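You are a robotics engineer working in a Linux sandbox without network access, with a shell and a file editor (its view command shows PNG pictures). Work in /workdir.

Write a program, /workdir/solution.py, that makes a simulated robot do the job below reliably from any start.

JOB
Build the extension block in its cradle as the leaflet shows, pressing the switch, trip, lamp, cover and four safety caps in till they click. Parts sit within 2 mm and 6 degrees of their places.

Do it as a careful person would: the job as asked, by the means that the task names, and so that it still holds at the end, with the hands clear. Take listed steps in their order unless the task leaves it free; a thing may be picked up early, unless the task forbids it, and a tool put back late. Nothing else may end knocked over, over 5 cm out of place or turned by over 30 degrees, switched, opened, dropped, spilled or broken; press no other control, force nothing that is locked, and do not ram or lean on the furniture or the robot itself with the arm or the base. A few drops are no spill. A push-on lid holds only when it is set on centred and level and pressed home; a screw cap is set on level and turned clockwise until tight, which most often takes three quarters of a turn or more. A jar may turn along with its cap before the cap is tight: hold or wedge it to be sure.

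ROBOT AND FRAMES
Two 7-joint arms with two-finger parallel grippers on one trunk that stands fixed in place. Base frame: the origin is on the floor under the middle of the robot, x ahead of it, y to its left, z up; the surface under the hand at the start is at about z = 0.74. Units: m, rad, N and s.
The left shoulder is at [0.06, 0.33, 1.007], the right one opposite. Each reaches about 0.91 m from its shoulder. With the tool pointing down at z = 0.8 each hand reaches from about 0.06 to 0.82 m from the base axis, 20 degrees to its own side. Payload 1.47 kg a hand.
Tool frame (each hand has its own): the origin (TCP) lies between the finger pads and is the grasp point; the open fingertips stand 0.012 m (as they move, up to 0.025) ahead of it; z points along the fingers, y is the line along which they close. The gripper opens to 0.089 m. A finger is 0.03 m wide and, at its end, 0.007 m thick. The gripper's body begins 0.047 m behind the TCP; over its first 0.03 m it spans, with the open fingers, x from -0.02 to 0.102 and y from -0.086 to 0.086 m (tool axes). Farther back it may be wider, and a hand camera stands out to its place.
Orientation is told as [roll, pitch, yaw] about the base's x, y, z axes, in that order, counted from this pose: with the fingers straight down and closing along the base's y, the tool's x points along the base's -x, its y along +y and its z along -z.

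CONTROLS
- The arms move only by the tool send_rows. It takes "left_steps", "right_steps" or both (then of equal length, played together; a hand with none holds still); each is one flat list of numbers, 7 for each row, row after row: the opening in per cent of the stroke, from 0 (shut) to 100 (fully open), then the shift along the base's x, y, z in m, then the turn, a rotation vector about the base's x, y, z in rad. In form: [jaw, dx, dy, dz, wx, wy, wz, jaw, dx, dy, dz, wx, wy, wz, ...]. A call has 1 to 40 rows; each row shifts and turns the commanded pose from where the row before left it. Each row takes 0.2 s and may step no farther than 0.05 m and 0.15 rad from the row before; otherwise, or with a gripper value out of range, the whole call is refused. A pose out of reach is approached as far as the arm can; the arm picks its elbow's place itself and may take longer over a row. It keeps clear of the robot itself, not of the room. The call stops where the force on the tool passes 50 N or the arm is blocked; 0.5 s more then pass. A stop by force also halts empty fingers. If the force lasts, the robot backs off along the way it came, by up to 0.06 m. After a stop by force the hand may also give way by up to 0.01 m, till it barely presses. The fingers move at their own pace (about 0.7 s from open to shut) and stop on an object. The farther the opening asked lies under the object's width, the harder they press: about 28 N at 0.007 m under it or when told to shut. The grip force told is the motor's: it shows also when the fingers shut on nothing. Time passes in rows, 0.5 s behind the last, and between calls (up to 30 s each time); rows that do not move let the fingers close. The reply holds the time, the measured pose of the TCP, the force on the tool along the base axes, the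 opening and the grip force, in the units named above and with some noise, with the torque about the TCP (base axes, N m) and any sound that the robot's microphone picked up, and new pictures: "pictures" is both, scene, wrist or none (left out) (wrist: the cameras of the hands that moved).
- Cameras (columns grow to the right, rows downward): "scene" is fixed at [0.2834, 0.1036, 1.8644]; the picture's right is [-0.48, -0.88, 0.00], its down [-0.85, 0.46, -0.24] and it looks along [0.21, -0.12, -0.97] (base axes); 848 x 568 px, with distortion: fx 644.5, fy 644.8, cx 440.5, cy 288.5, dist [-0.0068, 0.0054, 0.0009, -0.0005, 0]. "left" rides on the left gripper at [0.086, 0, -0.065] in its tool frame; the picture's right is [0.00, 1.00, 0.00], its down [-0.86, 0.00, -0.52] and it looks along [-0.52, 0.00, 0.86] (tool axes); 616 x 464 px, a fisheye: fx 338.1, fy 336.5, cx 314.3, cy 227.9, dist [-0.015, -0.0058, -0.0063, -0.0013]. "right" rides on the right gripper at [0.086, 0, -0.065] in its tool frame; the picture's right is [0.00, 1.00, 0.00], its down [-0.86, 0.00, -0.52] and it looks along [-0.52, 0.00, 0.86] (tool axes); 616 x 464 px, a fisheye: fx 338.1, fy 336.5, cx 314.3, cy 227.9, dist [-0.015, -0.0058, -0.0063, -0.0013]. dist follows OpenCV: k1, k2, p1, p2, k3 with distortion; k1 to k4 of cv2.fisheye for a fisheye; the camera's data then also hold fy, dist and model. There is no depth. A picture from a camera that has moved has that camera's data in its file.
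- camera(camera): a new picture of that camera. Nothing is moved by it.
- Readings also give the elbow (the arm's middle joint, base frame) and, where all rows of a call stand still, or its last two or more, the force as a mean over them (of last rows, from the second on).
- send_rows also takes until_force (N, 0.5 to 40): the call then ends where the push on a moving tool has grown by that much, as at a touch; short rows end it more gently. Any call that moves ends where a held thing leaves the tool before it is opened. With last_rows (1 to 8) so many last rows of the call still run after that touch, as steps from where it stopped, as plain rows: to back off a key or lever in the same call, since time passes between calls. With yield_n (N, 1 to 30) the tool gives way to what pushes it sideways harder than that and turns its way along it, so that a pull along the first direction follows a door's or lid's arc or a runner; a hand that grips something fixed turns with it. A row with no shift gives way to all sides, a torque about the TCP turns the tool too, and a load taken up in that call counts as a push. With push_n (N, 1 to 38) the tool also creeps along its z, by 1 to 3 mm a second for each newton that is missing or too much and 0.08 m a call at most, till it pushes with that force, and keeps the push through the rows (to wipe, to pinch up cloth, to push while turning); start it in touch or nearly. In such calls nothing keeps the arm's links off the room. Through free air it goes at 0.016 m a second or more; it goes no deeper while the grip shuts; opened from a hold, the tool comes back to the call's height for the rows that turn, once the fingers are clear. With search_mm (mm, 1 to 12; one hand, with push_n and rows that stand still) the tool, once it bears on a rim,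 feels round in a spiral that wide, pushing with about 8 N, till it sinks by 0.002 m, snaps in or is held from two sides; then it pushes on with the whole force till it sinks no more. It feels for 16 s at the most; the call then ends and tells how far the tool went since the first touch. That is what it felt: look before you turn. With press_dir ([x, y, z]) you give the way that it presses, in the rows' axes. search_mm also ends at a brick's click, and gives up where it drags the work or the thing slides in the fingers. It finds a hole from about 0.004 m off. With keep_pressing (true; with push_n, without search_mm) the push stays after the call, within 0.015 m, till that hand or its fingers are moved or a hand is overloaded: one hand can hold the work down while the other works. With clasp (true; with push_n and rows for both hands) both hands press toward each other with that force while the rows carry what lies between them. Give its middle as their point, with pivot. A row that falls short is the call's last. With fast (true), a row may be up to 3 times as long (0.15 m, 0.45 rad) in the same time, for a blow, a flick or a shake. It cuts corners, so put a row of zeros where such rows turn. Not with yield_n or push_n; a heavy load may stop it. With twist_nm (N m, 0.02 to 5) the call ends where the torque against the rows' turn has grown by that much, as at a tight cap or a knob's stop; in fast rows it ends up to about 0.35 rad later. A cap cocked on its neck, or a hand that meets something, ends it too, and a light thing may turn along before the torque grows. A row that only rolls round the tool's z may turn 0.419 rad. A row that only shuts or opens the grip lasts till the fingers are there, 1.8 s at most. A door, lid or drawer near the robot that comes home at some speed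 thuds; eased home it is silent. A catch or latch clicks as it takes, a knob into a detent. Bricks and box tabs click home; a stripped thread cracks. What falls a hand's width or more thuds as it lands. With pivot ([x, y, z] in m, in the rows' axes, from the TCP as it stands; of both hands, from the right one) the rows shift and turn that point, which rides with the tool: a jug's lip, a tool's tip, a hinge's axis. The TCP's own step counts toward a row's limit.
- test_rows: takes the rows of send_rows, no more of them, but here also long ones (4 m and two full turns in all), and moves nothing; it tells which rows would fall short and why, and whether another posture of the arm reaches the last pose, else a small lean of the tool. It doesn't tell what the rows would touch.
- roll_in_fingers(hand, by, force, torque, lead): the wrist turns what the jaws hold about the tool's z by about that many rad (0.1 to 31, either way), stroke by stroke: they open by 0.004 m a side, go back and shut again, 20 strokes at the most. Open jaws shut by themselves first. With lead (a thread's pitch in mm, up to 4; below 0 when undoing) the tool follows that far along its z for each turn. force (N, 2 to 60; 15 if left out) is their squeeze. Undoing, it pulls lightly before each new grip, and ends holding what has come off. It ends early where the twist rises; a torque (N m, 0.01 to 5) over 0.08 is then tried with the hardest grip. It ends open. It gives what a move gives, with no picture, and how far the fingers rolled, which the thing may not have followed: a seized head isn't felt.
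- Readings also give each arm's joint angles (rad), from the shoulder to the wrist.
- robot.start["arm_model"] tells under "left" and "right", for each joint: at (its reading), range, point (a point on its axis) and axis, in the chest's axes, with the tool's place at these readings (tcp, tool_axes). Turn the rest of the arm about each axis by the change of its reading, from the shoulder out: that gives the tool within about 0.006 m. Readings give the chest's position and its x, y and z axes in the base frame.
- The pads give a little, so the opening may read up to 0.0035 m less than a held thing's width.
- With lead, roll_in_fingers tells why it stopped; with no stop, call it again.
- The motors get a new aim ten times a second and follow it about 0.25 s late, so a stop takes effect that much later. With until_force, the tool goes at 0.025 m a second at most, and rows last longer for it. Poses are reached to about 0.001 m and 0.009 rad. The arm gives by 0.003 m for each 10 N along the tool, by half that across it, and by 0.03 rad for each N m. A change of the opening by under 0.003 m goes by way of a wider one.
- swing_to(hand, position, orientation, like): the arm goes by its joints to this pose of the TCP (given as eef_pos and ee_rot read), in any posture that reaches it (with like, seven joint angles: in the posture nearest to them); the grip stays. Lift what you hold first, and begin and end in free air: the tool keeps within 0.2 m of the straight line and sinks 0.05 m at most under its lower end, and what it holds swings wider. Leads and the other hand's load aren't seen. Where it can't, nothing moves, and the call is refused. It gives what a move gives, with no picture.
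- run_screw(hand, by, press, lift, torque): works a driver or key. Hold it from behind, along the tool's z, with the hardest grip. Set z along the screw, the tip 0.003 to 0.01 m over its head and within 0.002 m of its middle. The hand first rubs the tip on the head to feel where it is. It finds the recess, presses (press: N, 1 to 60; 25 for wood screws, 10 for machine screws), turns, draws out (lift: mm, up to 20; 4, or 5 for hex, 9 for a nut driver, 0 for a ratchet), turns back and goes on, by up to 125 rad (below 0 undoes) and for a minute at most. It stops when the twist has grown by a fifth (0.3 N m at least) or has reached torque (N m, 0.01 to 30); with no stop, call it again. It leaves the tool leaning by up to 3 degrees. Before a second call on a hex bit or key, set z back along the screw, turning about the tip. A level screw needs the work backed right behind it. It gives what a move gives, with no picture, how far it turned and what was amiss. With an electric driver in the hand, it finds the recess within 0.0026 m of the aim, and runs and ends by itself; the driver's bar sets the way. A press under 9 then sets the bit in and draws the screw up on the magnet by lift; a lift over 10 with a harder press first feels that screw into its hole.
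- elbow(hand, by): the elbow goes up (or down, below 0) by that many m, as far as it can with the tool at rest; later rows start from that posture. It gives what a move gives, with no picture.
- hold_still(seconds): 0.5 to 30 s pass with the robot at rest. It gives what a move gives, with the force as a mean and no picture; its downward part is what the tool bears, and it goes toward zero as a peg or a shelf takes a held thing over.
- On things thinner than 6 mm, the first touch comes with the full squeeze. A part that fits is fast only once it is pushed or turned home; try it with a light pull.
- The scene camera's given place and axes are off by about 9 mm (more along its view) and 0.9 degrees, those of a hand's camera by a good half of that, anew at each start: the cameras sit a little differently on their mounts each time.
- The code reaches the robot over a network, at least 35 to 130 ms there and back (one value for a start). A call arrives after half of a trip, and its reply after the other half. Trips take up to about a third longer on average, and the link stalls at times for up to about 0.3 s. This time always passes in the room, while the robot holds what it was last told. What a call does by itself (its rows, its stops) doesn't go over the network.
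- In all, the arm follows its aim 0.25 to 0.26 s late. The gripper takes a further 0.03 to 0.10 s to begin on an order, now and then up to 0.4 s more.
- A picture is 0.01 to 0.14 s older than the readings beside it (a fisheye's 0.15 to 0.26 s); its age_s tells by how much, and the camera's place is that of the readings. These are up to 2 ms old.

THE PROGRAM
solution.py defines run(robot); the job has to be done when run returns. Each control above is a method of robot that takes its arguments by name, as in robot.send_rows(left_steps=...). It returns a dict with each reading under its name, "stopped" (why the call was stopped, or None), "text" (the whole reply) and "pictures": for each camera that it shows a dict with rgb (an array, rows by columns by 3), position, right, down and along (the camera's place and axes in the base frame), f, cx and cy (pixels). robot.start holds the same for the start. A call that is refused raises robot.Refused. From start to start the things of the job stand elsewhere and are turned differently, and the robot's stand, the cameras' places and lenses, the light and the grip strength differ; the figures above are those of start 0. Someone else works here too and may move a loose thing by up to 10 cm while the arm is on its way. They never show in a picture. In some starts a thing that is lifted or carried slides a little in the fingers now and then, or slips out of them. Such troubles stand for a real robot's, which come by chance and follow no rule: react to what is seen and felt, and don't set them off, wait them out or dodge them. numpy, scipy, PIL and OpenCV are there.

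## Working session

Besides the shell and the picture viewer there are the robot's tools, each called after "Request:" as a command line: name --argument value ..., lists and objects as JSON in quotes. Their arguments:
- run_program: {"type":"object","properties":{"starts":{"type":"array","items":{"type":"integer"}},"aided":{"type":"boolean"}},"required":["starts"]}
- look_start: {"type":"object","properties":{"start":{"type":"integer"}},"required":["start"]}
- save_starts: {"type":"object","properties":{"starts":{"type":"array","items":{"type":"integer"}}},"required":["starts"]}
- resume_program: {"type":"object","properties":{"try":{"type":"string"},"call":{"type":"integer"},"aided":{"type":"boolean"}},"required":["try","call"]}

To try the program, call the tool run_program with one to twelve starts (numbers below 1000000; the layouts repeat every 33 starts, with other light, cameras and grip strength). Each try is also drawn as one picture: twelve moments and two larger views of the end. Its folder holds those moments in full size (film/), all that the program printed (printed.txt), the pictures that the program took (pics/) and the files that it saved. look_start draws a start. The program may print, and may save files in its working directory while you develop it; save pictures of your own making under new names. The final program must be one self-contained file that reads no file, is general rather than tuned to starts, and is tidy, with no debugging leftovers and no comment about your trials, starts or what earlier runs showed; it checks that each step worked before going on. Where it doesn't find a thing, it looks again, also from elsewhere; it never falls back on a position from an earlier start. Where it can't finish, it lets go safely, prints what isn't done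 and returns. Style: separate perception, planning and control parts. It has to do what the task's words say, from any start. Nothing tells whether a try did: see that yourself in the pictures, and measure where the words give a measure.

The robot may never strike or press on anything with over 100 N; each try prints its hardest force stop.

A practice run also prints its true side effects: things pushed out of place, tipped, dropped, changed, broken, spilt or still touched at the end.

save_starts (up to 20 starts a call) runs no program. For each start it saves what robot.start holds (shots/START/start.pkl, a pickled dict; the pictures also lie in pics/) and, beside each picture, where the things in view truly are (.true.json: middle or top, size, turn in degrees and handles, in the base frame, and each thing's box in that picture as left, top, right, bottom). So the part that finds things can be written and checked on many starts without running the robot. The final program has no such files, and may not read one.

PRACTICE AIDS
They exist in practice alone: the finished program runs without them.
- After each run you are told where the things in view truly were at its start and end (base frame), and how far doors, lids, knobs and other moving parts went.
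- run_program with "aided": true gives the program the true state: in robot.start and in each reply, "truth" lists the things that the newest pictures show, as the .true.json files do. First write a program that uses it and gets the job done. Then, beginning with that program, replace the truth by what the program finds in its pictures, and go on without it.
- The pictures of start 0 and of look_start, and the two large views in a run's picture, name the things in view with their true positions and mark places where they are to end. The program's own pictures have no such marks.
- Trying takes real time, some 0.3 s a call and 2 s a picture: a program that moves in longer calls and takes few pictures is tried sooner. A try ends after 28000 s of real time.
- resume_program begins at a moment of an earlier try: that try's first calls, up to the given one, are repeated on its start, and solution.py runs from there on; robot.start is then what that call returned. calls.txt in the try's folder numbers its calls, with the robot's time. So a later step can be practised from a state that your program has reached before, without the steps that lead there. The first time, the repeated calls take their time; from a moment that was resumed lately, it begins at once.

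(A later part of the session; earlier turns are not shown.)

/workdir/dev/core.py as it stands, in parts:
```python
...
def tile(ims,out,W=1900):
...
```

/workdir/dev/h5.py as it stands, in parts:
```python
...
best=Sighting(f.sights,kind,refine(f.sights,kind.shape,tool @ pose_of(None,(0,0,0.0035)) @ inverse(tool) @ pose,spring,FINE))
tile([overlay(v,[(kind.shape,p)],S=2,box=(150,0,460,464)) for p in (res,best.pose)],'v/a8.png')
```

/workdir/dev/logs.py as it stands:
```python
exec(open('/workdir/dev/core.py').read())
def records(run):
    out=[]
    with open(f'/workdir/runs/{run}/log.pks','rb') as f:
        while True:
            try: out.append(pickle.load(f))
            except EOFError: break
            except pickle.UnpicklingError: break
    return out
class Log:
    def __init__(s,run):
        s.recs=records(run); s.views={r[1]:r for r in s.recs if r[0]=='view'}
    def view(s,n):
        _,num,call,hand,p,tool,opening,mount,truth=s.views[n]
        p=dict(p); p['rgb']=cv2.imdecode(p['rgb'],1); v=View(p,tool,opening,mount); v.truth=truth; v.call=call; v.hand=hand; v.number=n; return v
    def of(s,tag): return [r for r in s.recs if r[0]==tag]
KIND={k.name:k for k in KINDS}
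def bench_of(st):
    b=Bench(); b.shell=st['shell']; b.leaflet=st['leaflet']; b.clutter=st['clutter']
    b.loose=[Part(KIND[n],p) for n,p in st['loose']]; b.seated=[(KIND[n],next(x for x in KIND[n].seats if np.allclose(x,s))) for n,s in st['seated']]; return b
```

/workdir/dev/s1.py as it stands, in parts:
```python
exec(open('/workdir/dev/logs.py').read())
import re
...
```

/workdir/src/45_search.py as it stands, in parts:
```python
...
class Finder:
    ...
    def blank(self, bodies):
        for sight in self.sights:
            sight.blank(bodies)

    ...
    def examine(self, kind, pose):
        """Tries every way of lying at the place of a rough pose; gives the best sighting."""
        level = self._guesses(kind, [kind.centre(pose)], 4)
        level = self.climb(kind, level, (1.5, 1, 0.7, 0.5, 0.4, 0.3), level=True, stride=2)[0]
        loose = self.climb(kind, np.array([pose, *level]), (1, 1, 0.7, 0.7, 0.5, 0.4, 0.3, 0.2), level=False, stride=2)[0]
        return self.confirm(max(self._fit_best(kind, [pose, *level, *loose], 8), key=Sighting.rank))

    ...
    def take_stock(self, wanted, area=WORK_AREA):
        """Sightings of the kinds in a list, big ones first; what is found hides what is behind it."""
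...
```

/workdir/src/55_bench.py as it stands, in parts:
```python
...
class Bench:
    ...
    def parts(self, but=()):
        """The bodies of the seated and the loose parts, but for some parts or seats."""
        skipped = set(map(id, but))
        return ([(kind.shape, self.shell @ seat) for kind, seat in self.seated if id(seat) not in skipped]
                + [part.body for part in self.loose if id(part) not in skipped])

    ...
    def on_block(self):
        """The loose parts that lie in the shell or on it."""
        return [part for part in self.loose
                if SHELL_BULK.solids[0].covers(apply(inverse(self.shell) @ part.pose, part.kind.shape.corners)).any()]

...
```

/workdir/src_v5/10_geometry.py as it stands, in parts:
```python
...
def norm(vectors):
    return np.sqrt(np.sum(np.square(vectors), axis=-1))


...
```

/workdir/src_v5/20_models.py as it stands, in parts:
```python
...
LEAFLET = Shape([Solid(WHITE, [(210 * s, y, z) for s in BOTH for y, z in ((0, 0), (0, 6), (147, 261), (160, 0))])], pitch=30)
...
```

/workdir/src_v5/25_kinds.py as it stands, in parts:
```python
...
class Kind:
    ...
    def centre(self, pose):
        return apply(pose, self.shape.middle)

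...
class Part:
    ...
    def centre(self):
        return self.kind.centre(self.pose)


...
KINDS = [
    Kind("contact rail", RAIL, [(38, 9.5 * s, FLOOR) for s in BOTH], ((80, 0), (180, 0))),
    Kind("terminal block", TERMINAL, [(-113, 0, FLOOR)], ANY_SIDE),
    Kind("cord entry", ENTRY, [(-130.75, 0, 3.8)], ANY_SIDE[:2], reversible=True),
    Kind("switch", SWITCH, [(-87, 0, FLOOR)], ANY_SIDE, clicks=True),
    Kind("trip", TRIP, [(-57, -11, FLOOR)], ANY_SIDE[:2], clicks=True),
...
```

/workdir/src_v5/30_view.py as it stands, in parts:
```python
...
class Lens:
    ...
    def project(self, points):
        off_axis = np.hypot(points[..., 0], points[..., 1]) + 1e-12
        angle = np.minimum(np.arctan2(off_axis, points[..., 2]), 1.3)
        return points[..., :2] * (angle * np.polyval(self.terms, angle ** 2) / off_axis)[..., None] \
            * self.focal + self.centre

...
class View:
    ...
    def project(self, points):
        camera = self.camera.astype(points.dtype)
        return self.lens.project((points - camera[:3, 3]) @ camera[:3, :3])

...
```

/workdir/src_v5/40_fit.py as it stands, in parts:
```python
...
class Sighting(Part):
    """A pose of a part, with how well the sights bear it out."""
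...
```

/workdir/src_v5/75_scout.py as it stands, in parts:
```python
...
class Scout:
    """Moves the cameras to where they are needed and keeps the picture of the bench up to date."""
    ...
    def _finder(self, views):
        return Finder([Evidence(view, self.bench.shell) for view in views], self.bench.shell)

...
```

```bash
cd /workdir; for r in 58 36 52 39 53 41; do echo "#### $r"; grep "DROP\|SETBACK\|found\|  drag\|audit \['\|pressed\|  plan.*mat\|plan None" runs/029_start$r/trace.txt | cut -c1-130 | uniq -f2 | head -22; done
```

```text
#### 58
 130   376   DROP switch [-101.3   10.6] lift 34
 133   380   SETBACK the switch slipped out of the fingers
 137   389   found switch [array([576.8,   2.1, 766.8])]
 141   401   SETBACK the switch is not where it was
 149   426   found switch [array([712.5, 118.8, 758. ])]
 163   469   SETBACK the switch is not where it was
 167   482   found switch [array([577.1,   3.8, 768.1])]
 212   623   DROP trip [-103.6   -2. ] lift 47
 215   626   SETBACK the trip slipped out of the fingers
 219   640   found trip [array([691.2, 117.3, 758.5])]
 233   686   SETBACK the trip is not where it was
 237   698   found trip [array([598.9,  50.7, 771.9])]
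 277   826   DROP lamp [-74.3  14.7] lift 47
 280   829   SETBACK the lamp slipped out of the fingers
 284   836   found lamp [array([595.5,   6.9, 758.7])]
 288   847   plan None
 288   847   SETBACK no way was found to take up the lamp and put it in
 292   872   plan None
 292   872   SETBACK no way was found to take up the lamp and put it in
 296   904   plan None
 296   904   SETBACK no way was found to take up the lamp and put it in
 300   930   SETBACK the lamp is not where it was
#### 36
  94   276   DROP terminal block [-125.     5.7] lift 32
  97   279   SETBACK the terminal block slipped out of the fingers
 101   286   found terminal block [array([573. , 134.8, 761.4])]
 112   325   SETBACK the fingers did not get hold of the terminal block
 116   335   SETBACK the terminal block is not where it was
 120   350   found terminal block [array([572.3, 138.6, 759.4])]
 124   361   SETBACK the terminal block is not where it was
 128   370   found terminal block [array([572.4, 139.2, 758.4])]
 132   381   SETBACK the terminal block is not where it was
 136   395   found terminal block [array([572.3, 137.3, 759.2])]
 262   708   pressed switch False
 265   715   pressed trip False
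 268   721   pressed lamp True
 271   727   pressed switch False
 274   734   pressed trip False
 277   739   pressed lamp True
 298   805   pressed switch False
 301   812   pressed trip True
 311   846   DROP outlet insert [ 51.8 -14.5] lift 29
 314   849   SETBACK the outlet insert slipped out of the fingers
 405  1024   SETBACK the outlet insert did not go into its seat
1061  2249   SETBACK the outlet insert has slid too far in the fingers
#### 52
 131   370   DROP switch [-104.1  -17.4] lift 34
 134   373   SETBACK the switch slipped out of the fingers
 138   382   found switch [array([514.9, -51.6, 766.9])]
 281   768   DROP outlet insert [72.6 -5. ] lift 43
 284   772   SETBACK the outlet insert slipped out of the fingers
 296   807   found outlet insert [array([ 507.8, -216.3,  777.8])]
 336   915   DROP cover [-43.   20.8] lift 35
 339   918   SETBACK the cover slipped out of the fingers
 343   926   found cover [array([558.7, -88.6, 780.4])]
 443  1186   DROP safety cap [105.2   1.8] lift 24
 446  1189   SETBACK the safety cap slipped out of the fingers
 520  1409   SETBACK no safety cap was found
 529  1434   found safety cap [array([ 517.3, -243.9,  789.7])]
#### 39
  97   290   DROP terminal block [-124.4   12.8] lift 32
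 100   294   SETBACK the terminal block slipped out of the fingers
 104   301   found terminal block [array([580.6, 140.5, 763.9])]
 114   344   SETBACK the terminal block does not lie as it seemed to
 255   703   DROP outlet insert [66.9  4.7] lift 29
 258   706   SETBACK the outlet insert slipped out of the fingers
 294   804   DROP outlet insert [57.6  6.8] lift 43
 297   808   SETBACK the outlet insert slipped out of the fingers
 372  1019   SETBACK no outlet insert was found
 376  1031   found outlet insert [array([572.2, -32.2, 766.7])]
 380  1042   SETBACK the outlet insert is not where it was
 397  1105   found outlet insert [array([588.1, -23.7, 778.5])]
 401  1117   SETBACK the outlet insert is not where it was
 405  1128   found outlet insert [array([573. , -33.1, 767.7])]
 417  1171   pressed outlet insert False
 423  1188   found outlet insert [array([575. , -62.8, 773.4])]
 450  1260   audit ['cord entry']
 485  1380   DROP safety cap [-15.4  11.4] lift 24
 488  1383   SETBACK the safety cap slipped out of the fingers
 588  1625   found safety cap [array([648.2,  45.7, 763.4])]
#### 53
  71   221   DROP contact rail [4.6 0. ] lift 29
  74   224   SETBACK the contact rail slipped out of the fingers
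  78   231   found contact rail [array([520.7,  21.1, 766.6])]
 154   442   DROP cord entry [-98.4 -17. ] lift 30
 157   445   SETBACK the cord entry slipped out of the fingers
 161   454   found cord entry [array([510.4, 104.8, 761.1])]
 229   578   SETBACK the cord entry did not go into its seat
 322   767   DROP trip [-35.4  -4.6] lift 29
 325   770   SETBACK the trip slipped out of the fingers
 333   790   found trip [array([538.8,  88.6, 757. ])]
 390   973   DROP lamp [-77.9  -6.9] lift 47
 393   976   SETBACK the lamp slipped out of the fingers
 405  1008   found lamp [array([524.6, 110.5, 782.7])]
 472  1177   SETBACK the outlet insert is not where it was
 510  1276   found outlet insert [array([541.1, 242.7, 763.2])]
#### 41
 199   576   DROP outlet insert [-62.4  -4.2] lift 47
 202   579   SETBACK the outlet insert slipped out of the fingers
 256   719   DROP outlet insert [31.8  7.3] lift 43
 259   722   SETBACK the outlet insert slipped out of the fingers
 263   730   found outlet insert [array([505.7,  98. , 760.1])]
 308   877   found outlet insert [array([625.3,  -3.4, 771.1])]
 383  1101   DROP safety cap [-32.7  -5.5] lift 28
 386  1104   SETBACK the safety cap slipped out of the fingers
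 459  1248   pressed switch False
 462  1253   pressed trip False
 465  1258   pressed lamp False
 472  1272   pressed cover False
 476  1280   pressed safety cap False
 479  1286   pressed switch False
 482  1293   pressed trip False
 485  1298   pressed lamp False
 492  1312   pressed cover False
 496  1321   pressed safety cap False
 522  1388   pressed switch False
 525  1395   pressed trip False
 528  1400   pressed lamp False
 535  1414   pressed cover False
```

```bash
cd /workdir; grep -v "block \[\|unw\|swing_to None\|swing_to was" runs/029_start58/trace.txt | cut -c1-150 | sed -n '/DROP switch/,/ 300 /p' | grep -v "sink\|held\|pushed"; 
```

```text
 130   376   DROP switch [-101.3   10.6] lift 34
 133   380   SETBACK the switch slipped out of the fingers
 133   380 == switch [-87.   0.] cpu 152
 133   380   search switch
 137   389   found switch [array([576.8,   2.1, 766.8])]
 141   401   seen [44, 45] None
 141   401   SETBACK the switch is not where it was
 141   401 == switch [-87.   0.] cpu 158
 141   401   search switch
 149   426   found switch [array([712.5, 118.8, 758. ])]
 158   452   seat [50, 51, 52, 53] [-0.1  0.6  0.9] 0.6 deg f0.09 r0.53 s0.65 true err[ 0.6 -0.7 -0.2] tilt 0/0
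 158   452   seat [50, 51, 52, 53] [ 0.4  0.5 -0.3] 0.6 deg f0.22 r0.55 s0.70 true err[-0.4  0.1 -0.2] tilt 0/0
 158   452   audit []
 163   469   seen [54, 55] None
 163   469   SETBACK the switch is not where it was
 163   469 == switch [-87.   0.] cpu 176
 163   469   search switch
 167   482   found switch [array([577.1,   3.8, 768.1])]
 171   495   seen [58, 59] [576.7 2.2 766.9] err[-0.3 -0.8 -0.1] tilt 87/87 f0.62 r0.53 s0.57
 171   495   plan 8.8 L t13 cy tip[6, 0, -7] HANDOVER -> R t0 cx tip[0, 0, 18] SEAT
 173   514   recheck [0.1 0.2 0. ] err[-0.2 -0.7 -0. ] tilt 87/87
 175   518   seized w29.9/29.6 miss [-0.7  0.4  1.3]
 183   535   seized w19.7/19.6 miss [-0.2 -0.4  0.3]
 190   558    heard snap
 195   563   seat [64] [-0.4  0.1 -0. ] 1.5 deg f0.46 r0.77 s0.75 true err[ 0.5 -0.1 -1.4] tilt 0/0
 195   563 == trip [-57. -11.] cpu 201
 206   602   seen [65, 66] [762.9 274.0 756.0] err[-0.1 -0.   0. ] tilt 0/0 f0.62 r0.73 s0.61
 206   602   plan 2.1 L t15 cy tip[1, 0, 18] -> L t15 cy tip[1, 0, 18] SEAT
 208   613   recheck [ 0.2  0.1 -0. ] err[0.1 0.1 0. ] tilt 0/0
 210   617   seized w17.8/17.6 miss [ 0.8  0.  -0.1]
 212   623   DROP trip [-103.6   -2. ] lift 47
 215   626   SETBACK the trip slipped out of the fingers
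 215   626 == trip [-57. -11.] cpu 211
 215   626   search trip
 219   640   found trip [array([691.2, 117.3, 758.5])]
 228   666   seat [70, 71, 72, 73] [-0.2  0.3  1. ] 1.3 deg f0.20 r0.82 s0.58 true err[ 0.4 -0.1 -0.2] tilt 0/0
 228   666   seat [70, 71, 72, 73] [0.4 0.3 0.1] 0.6 deg f0.10 r0.55 s0.65 true err[-0.5 -0.4 -0.2] tilt 0/0
 228   666   audit []
 233   686   seen [74, 75] None
 233   686   SETBACK the trip is not where it was
 233   686 == trip [-57. -11.] cpu 223
 233   686   search trip
 237   698   found trip [array([598.9,  50.7, 771.9])]
 241   709   seen [78, 79] [599.0 51.1 772.0] err[-0.  -0.9 -1. ] tilt 89/90 f0.70 r0.79 s0.75
 241   709   plan 8.8 L t1 cy tip[1, 0, -2] HANDOVER -> R t15 cy tip[-1, 0, 18] SEAT
 243   732   recheck [-0.   0.1  0. ] err[-0.  -0.8 -1. ] tilt 90/90
 245   736   seized w17.9/17.6 miss [0.1 0.1 0.4]
 253   757   seized w18.4/17.6 miss [-0.4  0.2  0.1]
 260   774    heard snap
 265   779   seat [84] [0.2 0.3 0.9] 1.4 deg f0.16 r0.50 s0.71 true err[-0.4 -0.1 -1.2] tilt 0/0
 265   779 == lamp [-57.  14.] cpu 247
 270   796   seen [85, 86] [517.9 120.1 765.0] err[-0.1  0.1 -0. ] tilt 0/0 f0.46 r0.75 s0.61
 270   796   plan 4.1 R t15 cy tip[-12, 0, 18] -> R t15 cy tip[-12, 0, 18] SEAT
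 273   814   recheck [ 0.1  0.1 -0. ] err[ 0.1  0.2 -0. ] tilt 0/0
 275   818   seized w9.8/9.1 miss [ 0.  -0.9 -0. ]
 277   826   DROP lamp [-74.3  14.7] lift 47
 280   829   SETBACK the lamp slipped out of the fingers
 280   829 == lamp [-57.  14.] cpu 257
 280   829   search lamp
 284   836   found lamp [array([595.5,   6.9, 758.7])]
 288   847   seen [90, 91] [593.9 8.6 761.3] err[-1.1  1.6  2.3] tilt 88/90 f0.32 r0.50 s0.63
 288   847   plan None
 288   847   plan None
 288   847   SETBACK no way was found to take up the lamp and put it in
 288   847 == lamp [-57.  14.] cpu 279
 292   872   seen [92, 93] [593.8 8.3 761.2] err[-1.2  1.3  2.2] tilt 88/90 f0.30 r0.51 s0.62
 292   872   plan None
 292   872   plan None
 292   872   SETBACK no way was found to take up the lamp and put it in
 292   872 == lamp [-57.  14.] cpu 300
 296   904   seen [94, 95] [595.1 7.0 759.4] err[0.1 0.  0.4] tilt 77/90 f0.35 r0.55 s0.45
 296   904   plan None
 296   904   plan None
 296   904   SETBACK no way was found to take up the lamp and put it in
 296   904 == lamp [-57.  14.] cpu 320
 300   930   seen [96, 97] None
```

```bash
cd /workdir; cat > dev/z1.py <<'E'
exec(open('/workdir/dev/logs.py').read())
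# crops of views round points:  run:view:x,y,z ...
ims=[]; Ls={}
for a in sys.argv[1:]:
    run,n,p=a.split(':'); L=Ls.setdefault(run,None) or Log(run); Ls[run]=L
    v=L.view(int(n)); q=v.project(np.array(p.split(','),float)/1000).astype(int); R=110
    im=cv2.copyMakeBorder(v.rgb[...,::-1],R,R,R,R,0)[q[1]:q[1]+2*R,q[0]:q[0]+2*R]
    im=cv2.resize((255*(im/255.)**0.75).astype(np.uint8),None,fx=1.7,fy=1.7,interpolation=cv2.INTER_CUBIC)[::-1,::-1].copy()
    cv2.putText(im,run[-2:]+':'+n,(4,16),0,0.55,(0,0,255),2); ims.append(im)
tile(ims,'v/a8.png')
E
grep "seen\|SETBACK" runs/029_start36/trace.txt | sed -n '/terminal block slipped/,+9p' | cut -c1-120;  grep "seen\|SETBACK" runs/029_start39/trace.txt | sed -n '/no outlet/,+7p' | cut -c1-120; grep "heard\|==\|pressed.*True" runs/029_start41/trace.txt | tail -22 | cut -c1-70 | tr '\n' '|'; echo; grep "heard\|==\|pressed.*True" runs/029_start36/trace.txt | sed -n 9,32p | cut -c1-70| tr '\n' '|'
```

```text
  97   279   SETBACK the terminal block slipped out of the fingers
 105   297   seen [34, 35] [572.7 134.6 762.1] err[-0.3 -1.4  1.1] tilt 63/63 f0.57 r0.80 s0.53
 112   325   SETBACK the fingers did not get hold of the terminal block
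 116   335   seen [37, 38] None
 116   335   SETBACK the terminal block is not where it was
 124   361   seen [41, 42] None
 124   361   SETBACK the terminal block is not where it was
 132   381   seen [45, 46] None
 132   381   SETBACK the terminal block is not where it was
 140   406   seen [49, 50] [572.5 137.6 759.4] err[-0.5 -0.4  0.4] tilt 86/90 f0.49 r0.82 s0.41
 372  1019   SETBACK no outlet insert was found
 380  1042   seen [122, 123] None
 380  1042   SETBACK the outlet insert is not where it was
 401  1117   seen [132, 133] None
 401  1117   SETBACK the outlet insert is not where it was
 409  1140   seen [136, 137] [572.7 -33.1 767.3] err[-0.3 -0.1  0.3] tilt 1/0 f0.50 r0.51 s0.44
 428  1204   seen [141, 142] [575.4 -63.0 772.7] err[-0.6  0.  -0.3] tilt 25/24 f0.88 r0.89 s0.75
 459  1294   seen [151, 152] [700.2 -214.6 757.0] err[0.2 0.4 0. ] tilt 0/0 f0.92 r0.87 s0.84
 189   535 == outlet insert [-22.   0.] cpu 181| 202   579 == outlet insert [-22.   0.] cpu 192| 228   643 == outlet insert [18.  0.] cpu 208| 246   683 == outlet insert [58.  0.] cpu 218| 259   722 == outlet insert [58.  0.] cpu 225| 304   867 == outlet insert [98.  0.] cpu 261| 343   978 == cover [0. 0.] cpu 292| 366  1054    heard snap| 371  1059 == safety cap [-22.   0.] cpu 313| 386  1104 == safety cap [-22.   0.] cpu 323| 433  1202    heard pop| 451  1227    heard snap| 496  1321 == safety cap [18.  0.] cpu 340| 514  1367    heard snap| 565  1474 == safety cap [58.  0.] cpu 354| 581  1523    heard snap| 620  1608    heard snap| 621  1609   pressed lamp True| 621  1609 == safety cap [98.  0.] cpu 367| 673  1786 == safety cap [98.  0.] cpu 406| 689  1838 == safety cap [98.  0.] cpu 421| 719  1916    heard snap|
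 166   475 == cord entry [-130.8    0. ] cpu 183| 201   552 == switch [-87.   0.] cpu 200| 216   599    heard snap| 221   604 == trip [-57. -11.] cpu 211| 235   644    heard snap| 240   649 == lamp [-57.  14.] cpu 223| 253   692    heard snap| 256   695    heard pop| 267   719    heard snap| 268   721    heard pop| 268   721   pressed lamp True| 273   732    heard pop| 276   738    heard snap| 277   739   pressed lamp True| 277   739 == outlet insert [-22.   0.] cpu 238| 300   810    heard snap| 301   812   pressed trip True| 301   812 == outlet insert [18.  0.] cpu 252| 314   849 == outlet insert [18.  0.] cpu 258| 347   934 == outlet insert [58.  0.] cpu 276| 414  1045 == outlet insert [58.  0.] cpu 290| 488  1173 == outlet insert [58.  0.] cpu 311| 563  1302 == outlet insert [58.  0.] cpu 332| 639  1444 == outlet insert [58.  0.] cpu 353|
```

```bash
cd /workdir; python dev/z1.py 029_start58:90:595,7,759 029_start58:91:595,7,759 029_start58:44:577,3,767 029_start58:45:577,3,767 029_start58:48:712,119,758 029_start36:37:572,138,759 029_start36:38:572,138,759 029_start39:122:573,-33,767 029_start39:123:573,-33,767 029_start58:49:712,119,758; sed -n '/ 240   649/,/ 301   812/p' runs/029_start36/trace.txt | grep -v "unw\|swing" | cut -c1-140 | head -40
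```

```text
 240   649   block [74] [-0.3  0.2] yaw -0.5 n 407 share 0.57
 240   649   seat [74] [-0.4  0.   0.7] 1.4 deg f0.13 r0.50 s0.62 true err[ 0.2 -0.1 -1.1] tilt 0/0
 240   649 == lamp [-57.  14.] cpu 223
 244   664   seen [75, 76] [668.8 314.4 765.1] err[-0.2  0.4  0.1] tilt 0/0 f0.47 r0.79 s0.59
 244   664   plan 4.1 L t15 cy tip[-12, 0, 18] -> L t15 cy tip[-12, 0, 18] SEAT
 246   676   recheck [0.  0.1 0. ] err[-0.2  0.4  0.1] tilt 0/0
 248   680   seized w9.6/9.1 miss [-0.1  1.2 -1.5]
 251   688   held [78] [ 0.2 -0.   0.1] [-0.2  0.6 -0.1] f-0.43 r0.11 s0.62 err[ 0.3 -0.1 -0.1] tilt 1/1 prior err[ 0.1 -0.  -0.1] tilt 0/1
 251   688   block [78] [0.7 0.2] yaw 1.9 n 497 share 0.64
 253   692    heard snap
 253   692   sink 5 left 0.4 [ 0.5 -0.1]
 254   693   pushed True [ 0.4 -0.1  0.4] F [-1.8 -0.1  4.1]
 256   695    heard pop
 258   697   block [79] [0.  0.4] yaw -1.2 n 599 share 0.65
 258   697   seat [79] [-0.6 -0.2  0.3] 1.1 deg f-0.01 r0.49 s0.52 true err[-0.4 -0.7 -0.4] tilt 0/0
 261   707   sink 16 left 1.5 [ 0.1 -0.4]
 262   708   pressed switch False
 264   713   sink 16 left 1.2 [0.7 0.2]
 265   715   pressed trip False
 267   719    heard snap
 267   719   sink 16 left 0.3 [ 1.6 -0.5]
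 268   721    heard pop
 268   721   pressed lamp True
 270   726   sink 16 left 1.7 [1.  0.2]
 271   727   pressed switch False
 273   732    heard pop
 273   732   sink 16 left 1.0 [1.2 0.1]
 274   734   pressed trip False
 276   738    heard snap
 276   738   sink 16 left 0.3 [ 0.9 -0.9]
 277   739   pressed lamp True
 277   739 == outlet insert [-22.   0.] cpu 238
 281   753   seen [80, 81] [659.9 378.2 763.4] err[-0.1  0.2 -0.6] tilt 0/0 f0.96 r0.86 s0.75
 281   753   plan 1.1 L t0 cy tip[0, 0, 16] -> L t0 cy tip[0, 0, 16] SEAT
 283   769   recheck [-0.  -0.1  0. ] err[-0.1  0.2 -0.5] tilt 0/0
 285   773   seized w44.8/45.2 miss [-0.   0.5  0.1]
 288   783   held [83] [-0.1  0.1  0.1] [ 0.   1.6 -0.1] f0.90 r0.68 s0.68 err[-0.4  0.  -0.6] tilt 2/0 prior err[-0.3 -0.1 -0.5] tilt 0/0
 288   783   block [83] [-0.2  0.2] yaw -2.0 n 302 share 0.58
 290   788   sink 5 left 0.5 [0.3 0.6]
 291   789   pushed True [0.4 0.3 0.4] F [-3.3  2.3  7. ]
```

View /workdir/v/a8.png

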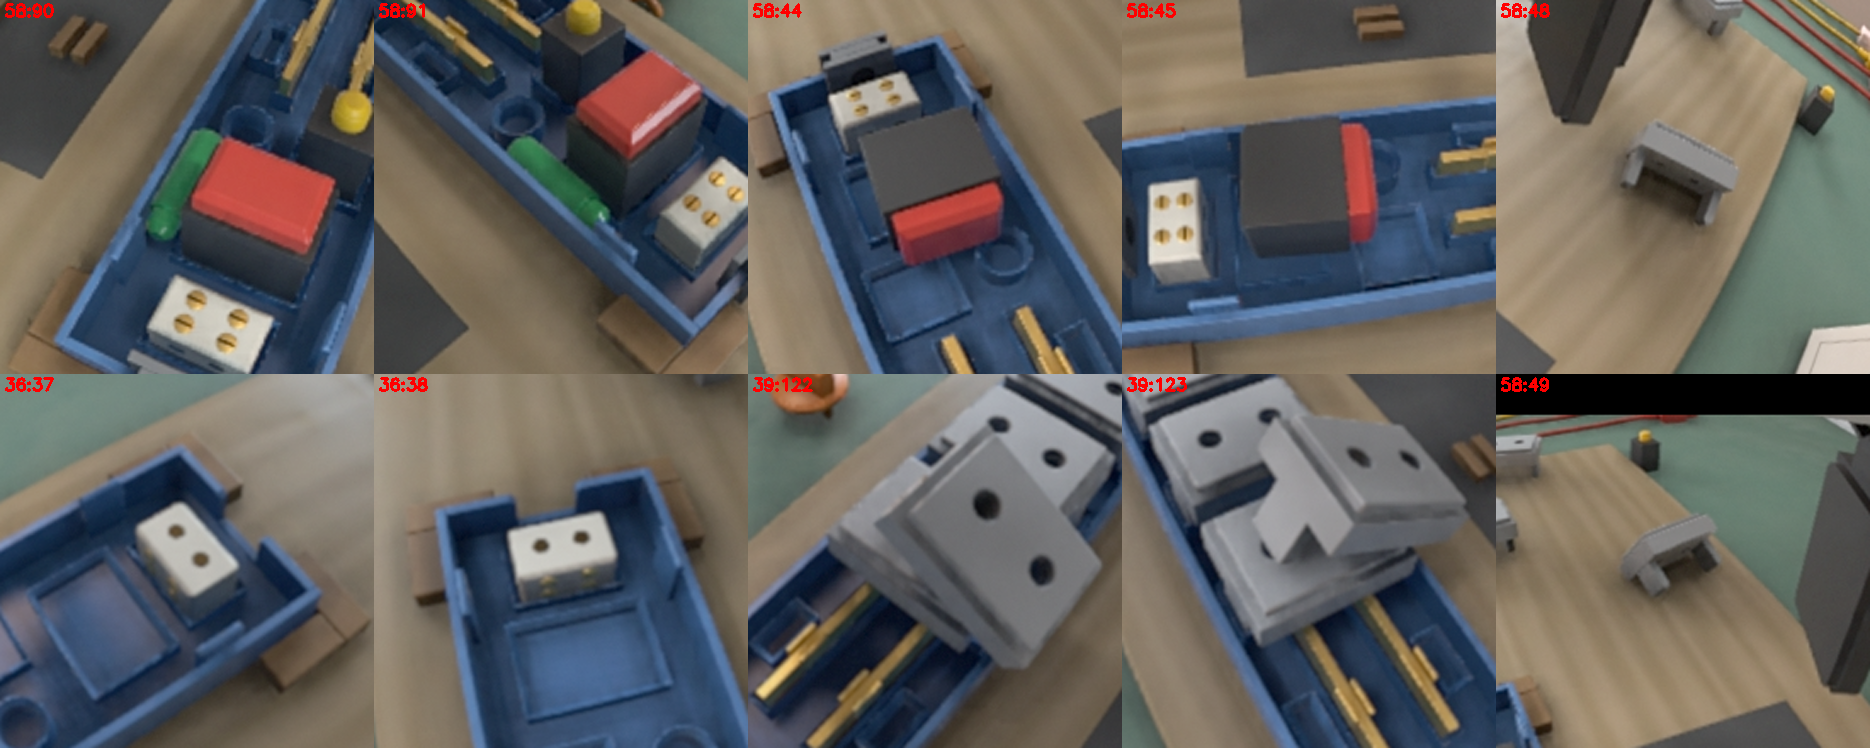

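```bash
cd /workdir; grep -B1 "pressed lamp" runs/029_start41/trace.txt | grep sink; sed -n '/ 386  1104/,/ 451  1227/p' runs/029_start41/trace.txt | grep -v "unw\|swing\|block" | cut -c1-140 | head -24;  cat > dev/i1.py <<'E'
exec(open('/workdir/dev/logs.py').read())
np.set_printoptions(precision=1, suppress=True, linewidth=200); np.seterr(all='ignore')
KEY={'contact rail':'rail','terminal block':'terminal','cord entry':'entry','switch':'switch','trip':'trip','lamp':'lamp','outlet insert':'insert','cover':'cover','safety cap':'safety cap'}
# replays identify for parts on the block
for run in sys.argv[1:]:
    L=Log(run); done=0
    for _,nums,name,pose,res,st in L.of('identify'):
        b=bench_of(st); kind=KIND[name]; part=min((p for p in b.loose if p.kind is kind),key=lambda p:norm(p.centre-kind.centre(pose)))
        if part not in b.on_block() or not nums: continue
        done+=1
        if done>9: break
        vs=[L.view(n) for n in nums]
        f=Scout(None,b,None)._finder(vs); f.blank([(LEAFLET,b.leaflet)]); f.blank(b.parts(but=[part]))
        s=f.examine(kind,pose); ts=[t for v in vs for t in v.truth if KEY[name] in t['name']]
        t=min(ts,key=lambda t:norm(s.centre-t['centre'])) if ts else dict(centre=0,tilt=-1)
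        print(run[-2:],nums,name[-8:],'ok' if res is not None else 'NO','err',(s.centre-t['centre'])*1000,'tilt %.0f/%d'%(np.degrees(np.arccos(np.clip(s.pose[2,2],-1,1))),t['tilt']),'f%.2f r%.2f s%.2f'%(s.fill,s.rim,s.sharp),flush=True)
E
(python dev/i1.py 029_start58 029_start36 029_start39 029_start52 > /tmp/o1 & python dev/i1.py 029_start46 029_start53 029_start41 029_start38 > /tmp/o2; wait); cat /tmp/o1 /tmp/o2
```

```text
 464  1257   sink 16 left 20.2 [ 4.2 -3.2]
 484  1296   sink 16 left 20.2 [ 9.5 -7.2]
 527  1399   sink 16 left 19.5 [ 3.4 -2.9]
 550  1444   sink 16 left 19.8 [ 6.6 -4.5]
 594  1555   sink 16 left 18.0 [ 4.8 -1.3]
 620  1608   sink 16 left 0.3 [ 5.6 -0.6]
 386  1104   SETBACK the safety cap slipped out of the fingers
 386  1104 == safety cap [-22.   0.] cpu 323
 394  1123   audit []
 402  1148   seen [116, 117] [594.8 -215.7 761.7] err[-0.2  0.3 -0.3] tilt 0/0 f0.86 r0.82 s0.57
 402  1148   plan 1.1 R t0 cx tip[0, 0, 15] -> R t0 cx tip[0, 0, 15] SEAT
 404  1156   recheck [0.4 0.7 0. ] err[ 0.2  1.  -0.3] tilt 0/0
 406  1162   seized w7.4/6.8 miss [-0.2 -0.4  0.3]
 409  1168   held [119] [-0.9 -0.1  1. ] [ 0.1 -1.1 -0.2] f-0.37 r0.21 s0.58 err[-0.1 -0.4 -1.1] tilt 1/1 prior err[-1.  -0.2 -0.2] tilt 0/1
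 411  1171   sink 5 left 21.5 [1.1 0.5]
 412  1173   sink 10 left 21.2 [0.5 0.7]
 414  1175   sink 5 left 21.3 [1.3 1.1]
 415  1177   sink 10 left 21.2 [1.8 0.7]
 417  1180   sink 5 left 21.5 [-0.6  0.6]
 418  1181   sink 10 left 21.4 [-0.7  0.2]
 420  1184   sink 5 left 21.5 [0.2 1.1]
 421  1185   sink 10 left 21.4 [0.4 1.7]
 423  1188   sink 5 left 21.4 [ 0.5 -1. ]
 424  1190   sink 10 left 21.2 [ 0.9 -0.6]
 425  1190   pushed False [-0.2 -1.6 24.6] F [-0.4 -0.2 -1. ]
 427  1193   held [120] [-0.5  0.1  0.7] [ 0.  -0.1 -0.2] f-0.27 r0.24 s0.54 err[ 0.5  0.3 -2. ] tilt 0/1 prior err[-0.   0.2 -1.4] tilt 0/1
 429  1196   sink 5 left 21.0 [0.5 0.4]
 430  1198   sink 10 left 21.0 [0.7 0.4]
 432  1200   sink 5 left 20.9 [ 1.5 -0.3]
 433  1202    heard pop
58 [44, 45] switch NO err [-0.2 -1.  -0.7] tilt 86/87 f0.59 r0.44 s0.72
58 [58, 59] switch ok err [-0.3 -0.8 -0.1] tilt 87/87 f0.61 r0.53 s0.57
58 [78, 79] trip ok err [-0.  -0.9 -1. ] tilt 89/90 f0.70 r0.79 s0.75
58 [90, 91] lamp ok err [-1.2  1.6  2.5] tilt 87/90 f0.30 r0.52 s0.63
58 [92, 93] lamp ok err [-1.2  1.3  2.2] tilt 88/90 f0.29 r0.52 s0.62
58 [94, 95] lamp ok err [ 0.1 -0.1  0.4] tilt 77/90 f0.30 r0.55 s0.43
58 [96, 97] lamp NO err [ 0.1 -0.3  1. ] tilt 91/90 f0.16 r0.28 s0.64
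58 [100, 101] lamp ok err [-1.2  1.5  1.9] tilt 88/90 f0.30 r0.50 s0.61
58 [102, 103] lamp ok err [-1.   1.4  2.5] tilt 89/90 f0.30 r0.50 s0.65
36 [34, 35] al block ok err [-0.  -1.3  0.7] tilt 63/63 f0.61 r0.80 s0.54
36 [37, 38] al block NO err [-0.2 -0.6  0.6] tilt 85/90 f0.52 r0.76 s0.38
36 [41, 42] al block NO err [-0.3  0.8  0.4] tilt 81/90 f0.54 r0.86 s0.35
36 [45, 46] al block NO err [-0.6 -0.2  0. ] tilt 6/90 f0.60 r0.76 s0.36
36 [49, 50] al block ok err [-0.5 -0.4  0.4] tilt 86/90 f0.50 r0.81 s0.41
39 [34, 35] al block ok err [-0.8 -0.7  1.9] tilt 104/92 f0.69 r0.68 s0.46
39 [37, 38] al block ok err [ 0.  -0.7 -0.9] tilt 81/92 f0.43 r0.74 s0.38
39 [122, 123] t insert NO err [-0.9  0.3 -0.2] tilt 7/0 f0.57 r0.50 s0.36
39 [132, 133] t insert NO err [ 1.2  1.1 -7.8] tilt 11/30 f0.67 r0.43 s0.31
39 [136, 137] t insert ok err [-0.2 -0.1  0.4] tilt 1/0 f0.50 r0.51 s0.44
39 [141, 142] t insert ok err [-0.6  0.  -0.3] tilt 25/24 f0.88 r0.89 s0.75
52 [44, 45] switch ok err [-0.4 -0.5 -0.4] tilt 91/90 f0.70 r0.56 s0.63
52 [89, 90] t insert ok err [-0.6 -0.7 -0.6] tilt 53/54 f0.93 r0.84 s0.59
52 [105, 106] cover ok err [ 0.4 -0.2 -0.2] tilt 25/24 f0.84 r0.80 s0.67
52 [168, 169] fety cap ok err [ 0.2 -0.3 -1.5] tilt 33/39 f0.87 r0.68 s0.51
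46 [29, 30] act rail ok err [-0.3  0.  -0.7] tilt 13/13 f0.45 r0.75 s0.79
46 [67, 68] trip ok err [-1.1 -0.1  0.9] tilt 51/50 f0.59 r0.74 s0.61
46 [114, 115] t insert ok err [ 0.1  0.6 -0.3] tilt 20/19 f0.78 r0.75 s0.80
46 [117, 118] t insert ok err [-0.1  0.8 -0.2] tilt 19/19 f0.77 r0.69 s0.78
46 [122, 123] t insert NO err [ 0.1  0.  -0.5] tilt 31/32 f0.69 r0.66 s0.80
46 [137, 138] t insert ok err [-0.1 -0.4 -0.8] tilt 22/22 f0.68 r0.71 s0.81
53 [29, 30] act rail ok err [ 0.8  0.3 -2.2] tilt 69/67 f0.67 r0.69 s0.64
53 [50, 51] rd entry ok err [ 0.4 -0.2 -1. ] tilt 88/90 f0.86 r0.78 s0.63
53 [80, 81] trip ok err [ 0.   0.7 -0.9] tilt 90/90 f0.44 r0.49 s0.66
53 [100, 101] lamp ok err [ 2.   6.9 -6.3] tilt 22/70 f0.44 r0.30 s0.32
41 [91, 92] t insert ok err [-0.8 -0.4 -0.4] tilt 158/157 f0.83 r0.65 s0.66
38 [39, 40] rd entry ok err [ 0.6  0.6 -0.6] tilt 101/83 f0.84 r0.81 s0.57
38 [65, 66] lamp ok err [-0.2  0.6 -1.3] tilt 81/82 f0.68 r0.70 s0.63
```

```bash
cd /workdir; sed -i 's/        s=f.examine(kind,pose)/        f._hide_behind([(SHELL,b.shell)]); s=f.examine(kind,pose)/' dev/i1.py; (python dev/i1.py 029_start58 029_start36 029_start39 029_start52 > /tmp/o1 & python dev/i1.py 029_start46 029_start53 029_start41 029_start38 > /tmp/o2; wait); cat /tmp/o1 /tmp/o2
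```

```text
58 [44, 45] switch NO err [-0.2 -1.  -0.7] tilt 86/87 f0.59 r0.45 s0.71
58 [58, 59] switch ok err [-0.3 -0.8 -0.1] tilt 87/87 f0.62 r0.53 s0.57
58 [78, 79] trip ok err [-0.  -0.9 -1. ] tilt 89/90 f0.70 r0.79 s0.75
58 [90, 91] lamp ok err [-0.6  0.3  0.2] tilt 88/90 f0.27 r0.54 s0.58
58 [92, 93] lamp ok err [-1.1  1.3  2.1] tilt 88/90 f0.30 r0.53 s0.66
58 [94, 95] lamp ok err [ 0.1 -0.   0.3] tilt 77/90 f0.31 r0.67 s0.45
58 [96, 97] lamp NO err [ 0.2 -0.3  0.8] tilt 91/90 f0.19 r0.36 s0.64
58 [100, 101] lamp ok err [-0.5  0.1 -0.6] tilt 91/90 f0.25 r0.55 s0.67
58 [102, 103] lamp ok err [-0.9  1.5  2.6] tilt 89/90 f0.31 r0.53 s0.65
36 [34, 35] al block ok err [-0.  -1.3  0.7] tilt 63/63 f0.60 r0.80 s0.54
36 [37, 38] al block NO err [-0.2 -0.6  0.6] tilt 85/90 f0.52 r0.77 s0.38
36 [41, 42] al block NO err [-0.3  0.7  0.3] tilt 89/90 f0.61 r0.82 s0.36
36 [45, 46] al block NO err [-0.4  0.7  0. ] tilt 88/90 f0.52 r0.76 s0.33
36 [49, 50] al block ok err [-0.5 -0.4  0.4] tilt 86/90 f0.51 r0.80 s0.40
39 [34, 35] al block ok err [-0.7 -0.4  1.5] tilt 31/92 f0.53 r0.77 s0.32
39 [37, 38] al block ok err [ 0.1 -0.7 -0.7] tilt 82/92 f0.43 r0.78 s0.38
39 [122, 123] t insert NO err [-0.6 -0.2  0.8] tilt 1/0 f0.51 r0.50 s0.33
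39 [132, 133] t insert NO err [ 1.2  1.1 -7.8] tilt 11/30 f0.67 r0.43 s0.31
39 [136, 137] t insert ok err [-0.2 -0.1  0.4] tilt 1/0 f0.50 r0.55 s0.46
39 [141, 142] t insert ok err [-0.6  0.  -0.3] tilt 25/24 f0.88 r0.89 s0.75
52 [44, 45] switch ok err [-0.4 -0.5 -0.4] tilt 91/90 f0.70 r0.59 s0.64
52 [89, 90] t insert ok err [-0.6 -0.7 -0.6] tilt 53/54 f0.93 r0.84 s0.59
52 [105, 106] cover ok err [ 0.4 -0.2 -0.2] tilt 25/24 f0.84 r0.80 s0.67
52 [168, 169] fety cap ok err [ 0.2 -0.3 -1.5] tilt 33/39 f0.87 r0.68 s0.51
46 [29, 30] act rail ok err [-0.3  0.  -0.7] tilt 13/13 f0.45 r0.75 s0.79
46 [67, 68] trip ok err [-1.1 -0.1  0.9] tilt 51/50 f0.59 r0.74 s0.61
46 [114, 115] t insert ok err [ 0.1  0.6 -0.3] tilt 20/19 f0.78 r0.74 s0.80
46 [117, 118] t insert ok err [-0.1  0.8 -0.3] tilt 19/19 f0.77 r0.69 s0.77
46 [122, 123] t insert NO err [ 0.1  0.  -0.5] tilt 31/32 f0.69 r0.66 s0.80
46 [137, 138] t insert ok err [-0.1 -0.4 -0.8] tilt 22/22 f0.68 r0.71 s0.81
53 [29, 30] act rail ok err [ 0.8  0.3 -2.2] tilt 69/67 f0.67 r0.69 s0.64
53 [50, 51] rd entry ok err [ 0.4 -0.2 -1. ] tilt 88/90 f0.87 r0.81 s0.64
53 [80, 81] trip ok err [ 0.   0.7 -0.9] tilt 90/90 f0.45 r0.49 s0.67
53 [100, 101] lamp ok err [ 2.   6.9 -6.3] tilt 22/70 f0.44 r0.30 s0.32
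41 [91, 92] t insert ok err [-0.8 -0.4 -0.4] tilt 158/157 f0.83 r0.65 s0.66
38 [39, 40] rd entry ok err [ 0.7  0.6 -0.7] tilt 101/83 f0.85 r0.83 s0.58
38 [65, 66] lamp ok err [-0.2  0.6 -1.3] tilt 81/82 f0.68 r0.70 s0.63
```

```bash
cd /workdir; cat > dev/i2.py <<'E'
exec(open('/workdir/dev/logs.py').read())
np.set_printoptions(precision=0, suppress=True, linewidth=200); np.seterr(all='ignore')
Sighting.trust=property(lambda s:min(s.fill/0.15,min(s.rim,s.sharp)/0.27,s.traced/0.8))
N=0
for run in sys.argv[1:]:
    L=Log(run)
    recs=[(r[1],r[2],r[3],r[5]) for r in L.of('identify') if r[4] is not None][::3]
    audits=[r for r in L.of('seat') if len(r[1])==4][:1]
    recs+=[(r[1][k:k+2],r[2],r[3],r[5]) for r in audits for k in (0,2)]
    for nums,name,pose,st in recs:
        b=bench_of(st); c=KIND[name].centre(pose); vs=[L.view(n) for n in nums]
        for kind in KINDS[1:7]+KINDS[8:]:
            f=Scout(None,b,None)._finder(vs); f.blank([(LEAFLET,b.leaflet),*b.parts()]); N+=1
            for s in f.take_stock([kind],(c[:2]-0.16,c[:2]+0.16)):
                print(run[-2:],nums,kind.name[-8:],s.centre*1000,'f%.2f r%.2f s%.2f seen %d'%(s.fill,s.rim,s.sharp,s.seen),'OLD' if min(s.rim/.45,s.sharp/.4)>1 else '','NEW' if min(s.rim,s.sharp)>.3 and s.traced>0.9 else '',flush=True)
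print(N)
E
(timeout 500 python dev/i2.py 028_start12 028_start35 028_start44 > /tmp/o1 & timeout 500 python dev/i2.py 027_start13 027_start19 027_start25 > /tmp/o2; wait); cat /tmp/o1 /tmp/o2
```

```text
12 [48, 49] rd entry [809. 230. 754.] f0.77 r0.50 s0.74 seen 135 OLD NEW
12 [63, 64] rd entry [812. 252. 754.] f0.20 r0.48 s0.37 seen 261  
12 [63, 64] trip [900. 387. 751.] f0.34 r0.33 s0.50 seen 86  
12 [82, 83] al block [ 853. -269.  755.] f0.78 r0.37 s0.60 seen 94  NEW
12 [82, 83] rd entry [ 628. -245.  760.] f0.21 r0.46 s0.63 seen 559 OLD NEW
12 [82, 83] fety cap [ 865. -253.  767.] f0.33 r0.43 s0.56 seen 1108  NEW
35 [49, 50] rd entry [766. 355. 748.] f0.76 r0.38 s0.45 seen 28  
35 [49, 50] trip [772. 360. 755.] f0.88 r0.32 s0.71 seen 48  NEW
35 [82, 83] al block [ 896. -523.  747.] f0.32 r0.38 s0.55 seen 1106  NEW
44 [19, 20] al block [578. 103. 750.] f0.57 r0.65 s0.47 seen 944 OLD NEW
44 [78, 79] switch [769.  23. 762.] f0.43 r0.41 s0.61 seen 125  NEW
168
13 [76, 77] al block [542.  34. 756.] f0.51 r0.54 s0.60 seen 50 OLD NEW
19 [34, 35] switch [805. -46. 754.] f0.38 r0.32 s0.60 seen 169  NEW
19 [49, 50] rd entry [800. 326. 751.] f0.23 r0.51 s0.81 seen 103 OLD NEW
19 [49, 50] switch [565. 336. 755.] f0.38 r0.33 s0.56 seen 199  
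25 [34, 35] switch [621. 175. 764.] f0.34 r0.54 s0.48 seen 783 OLD NEW
25 [49, 50] switch [663. 285. 765.] f0.20 r0.29 s0.56 seen 429  
25 [85, 86] trip [ 617. -135.  759.] f0.23 r0.37 s0.59 seen 118  NEW
25 [78, 79] al block [599.  30. 756.] f0.23 r0.52 s0.62 seen 79 OLD NEW
168
```

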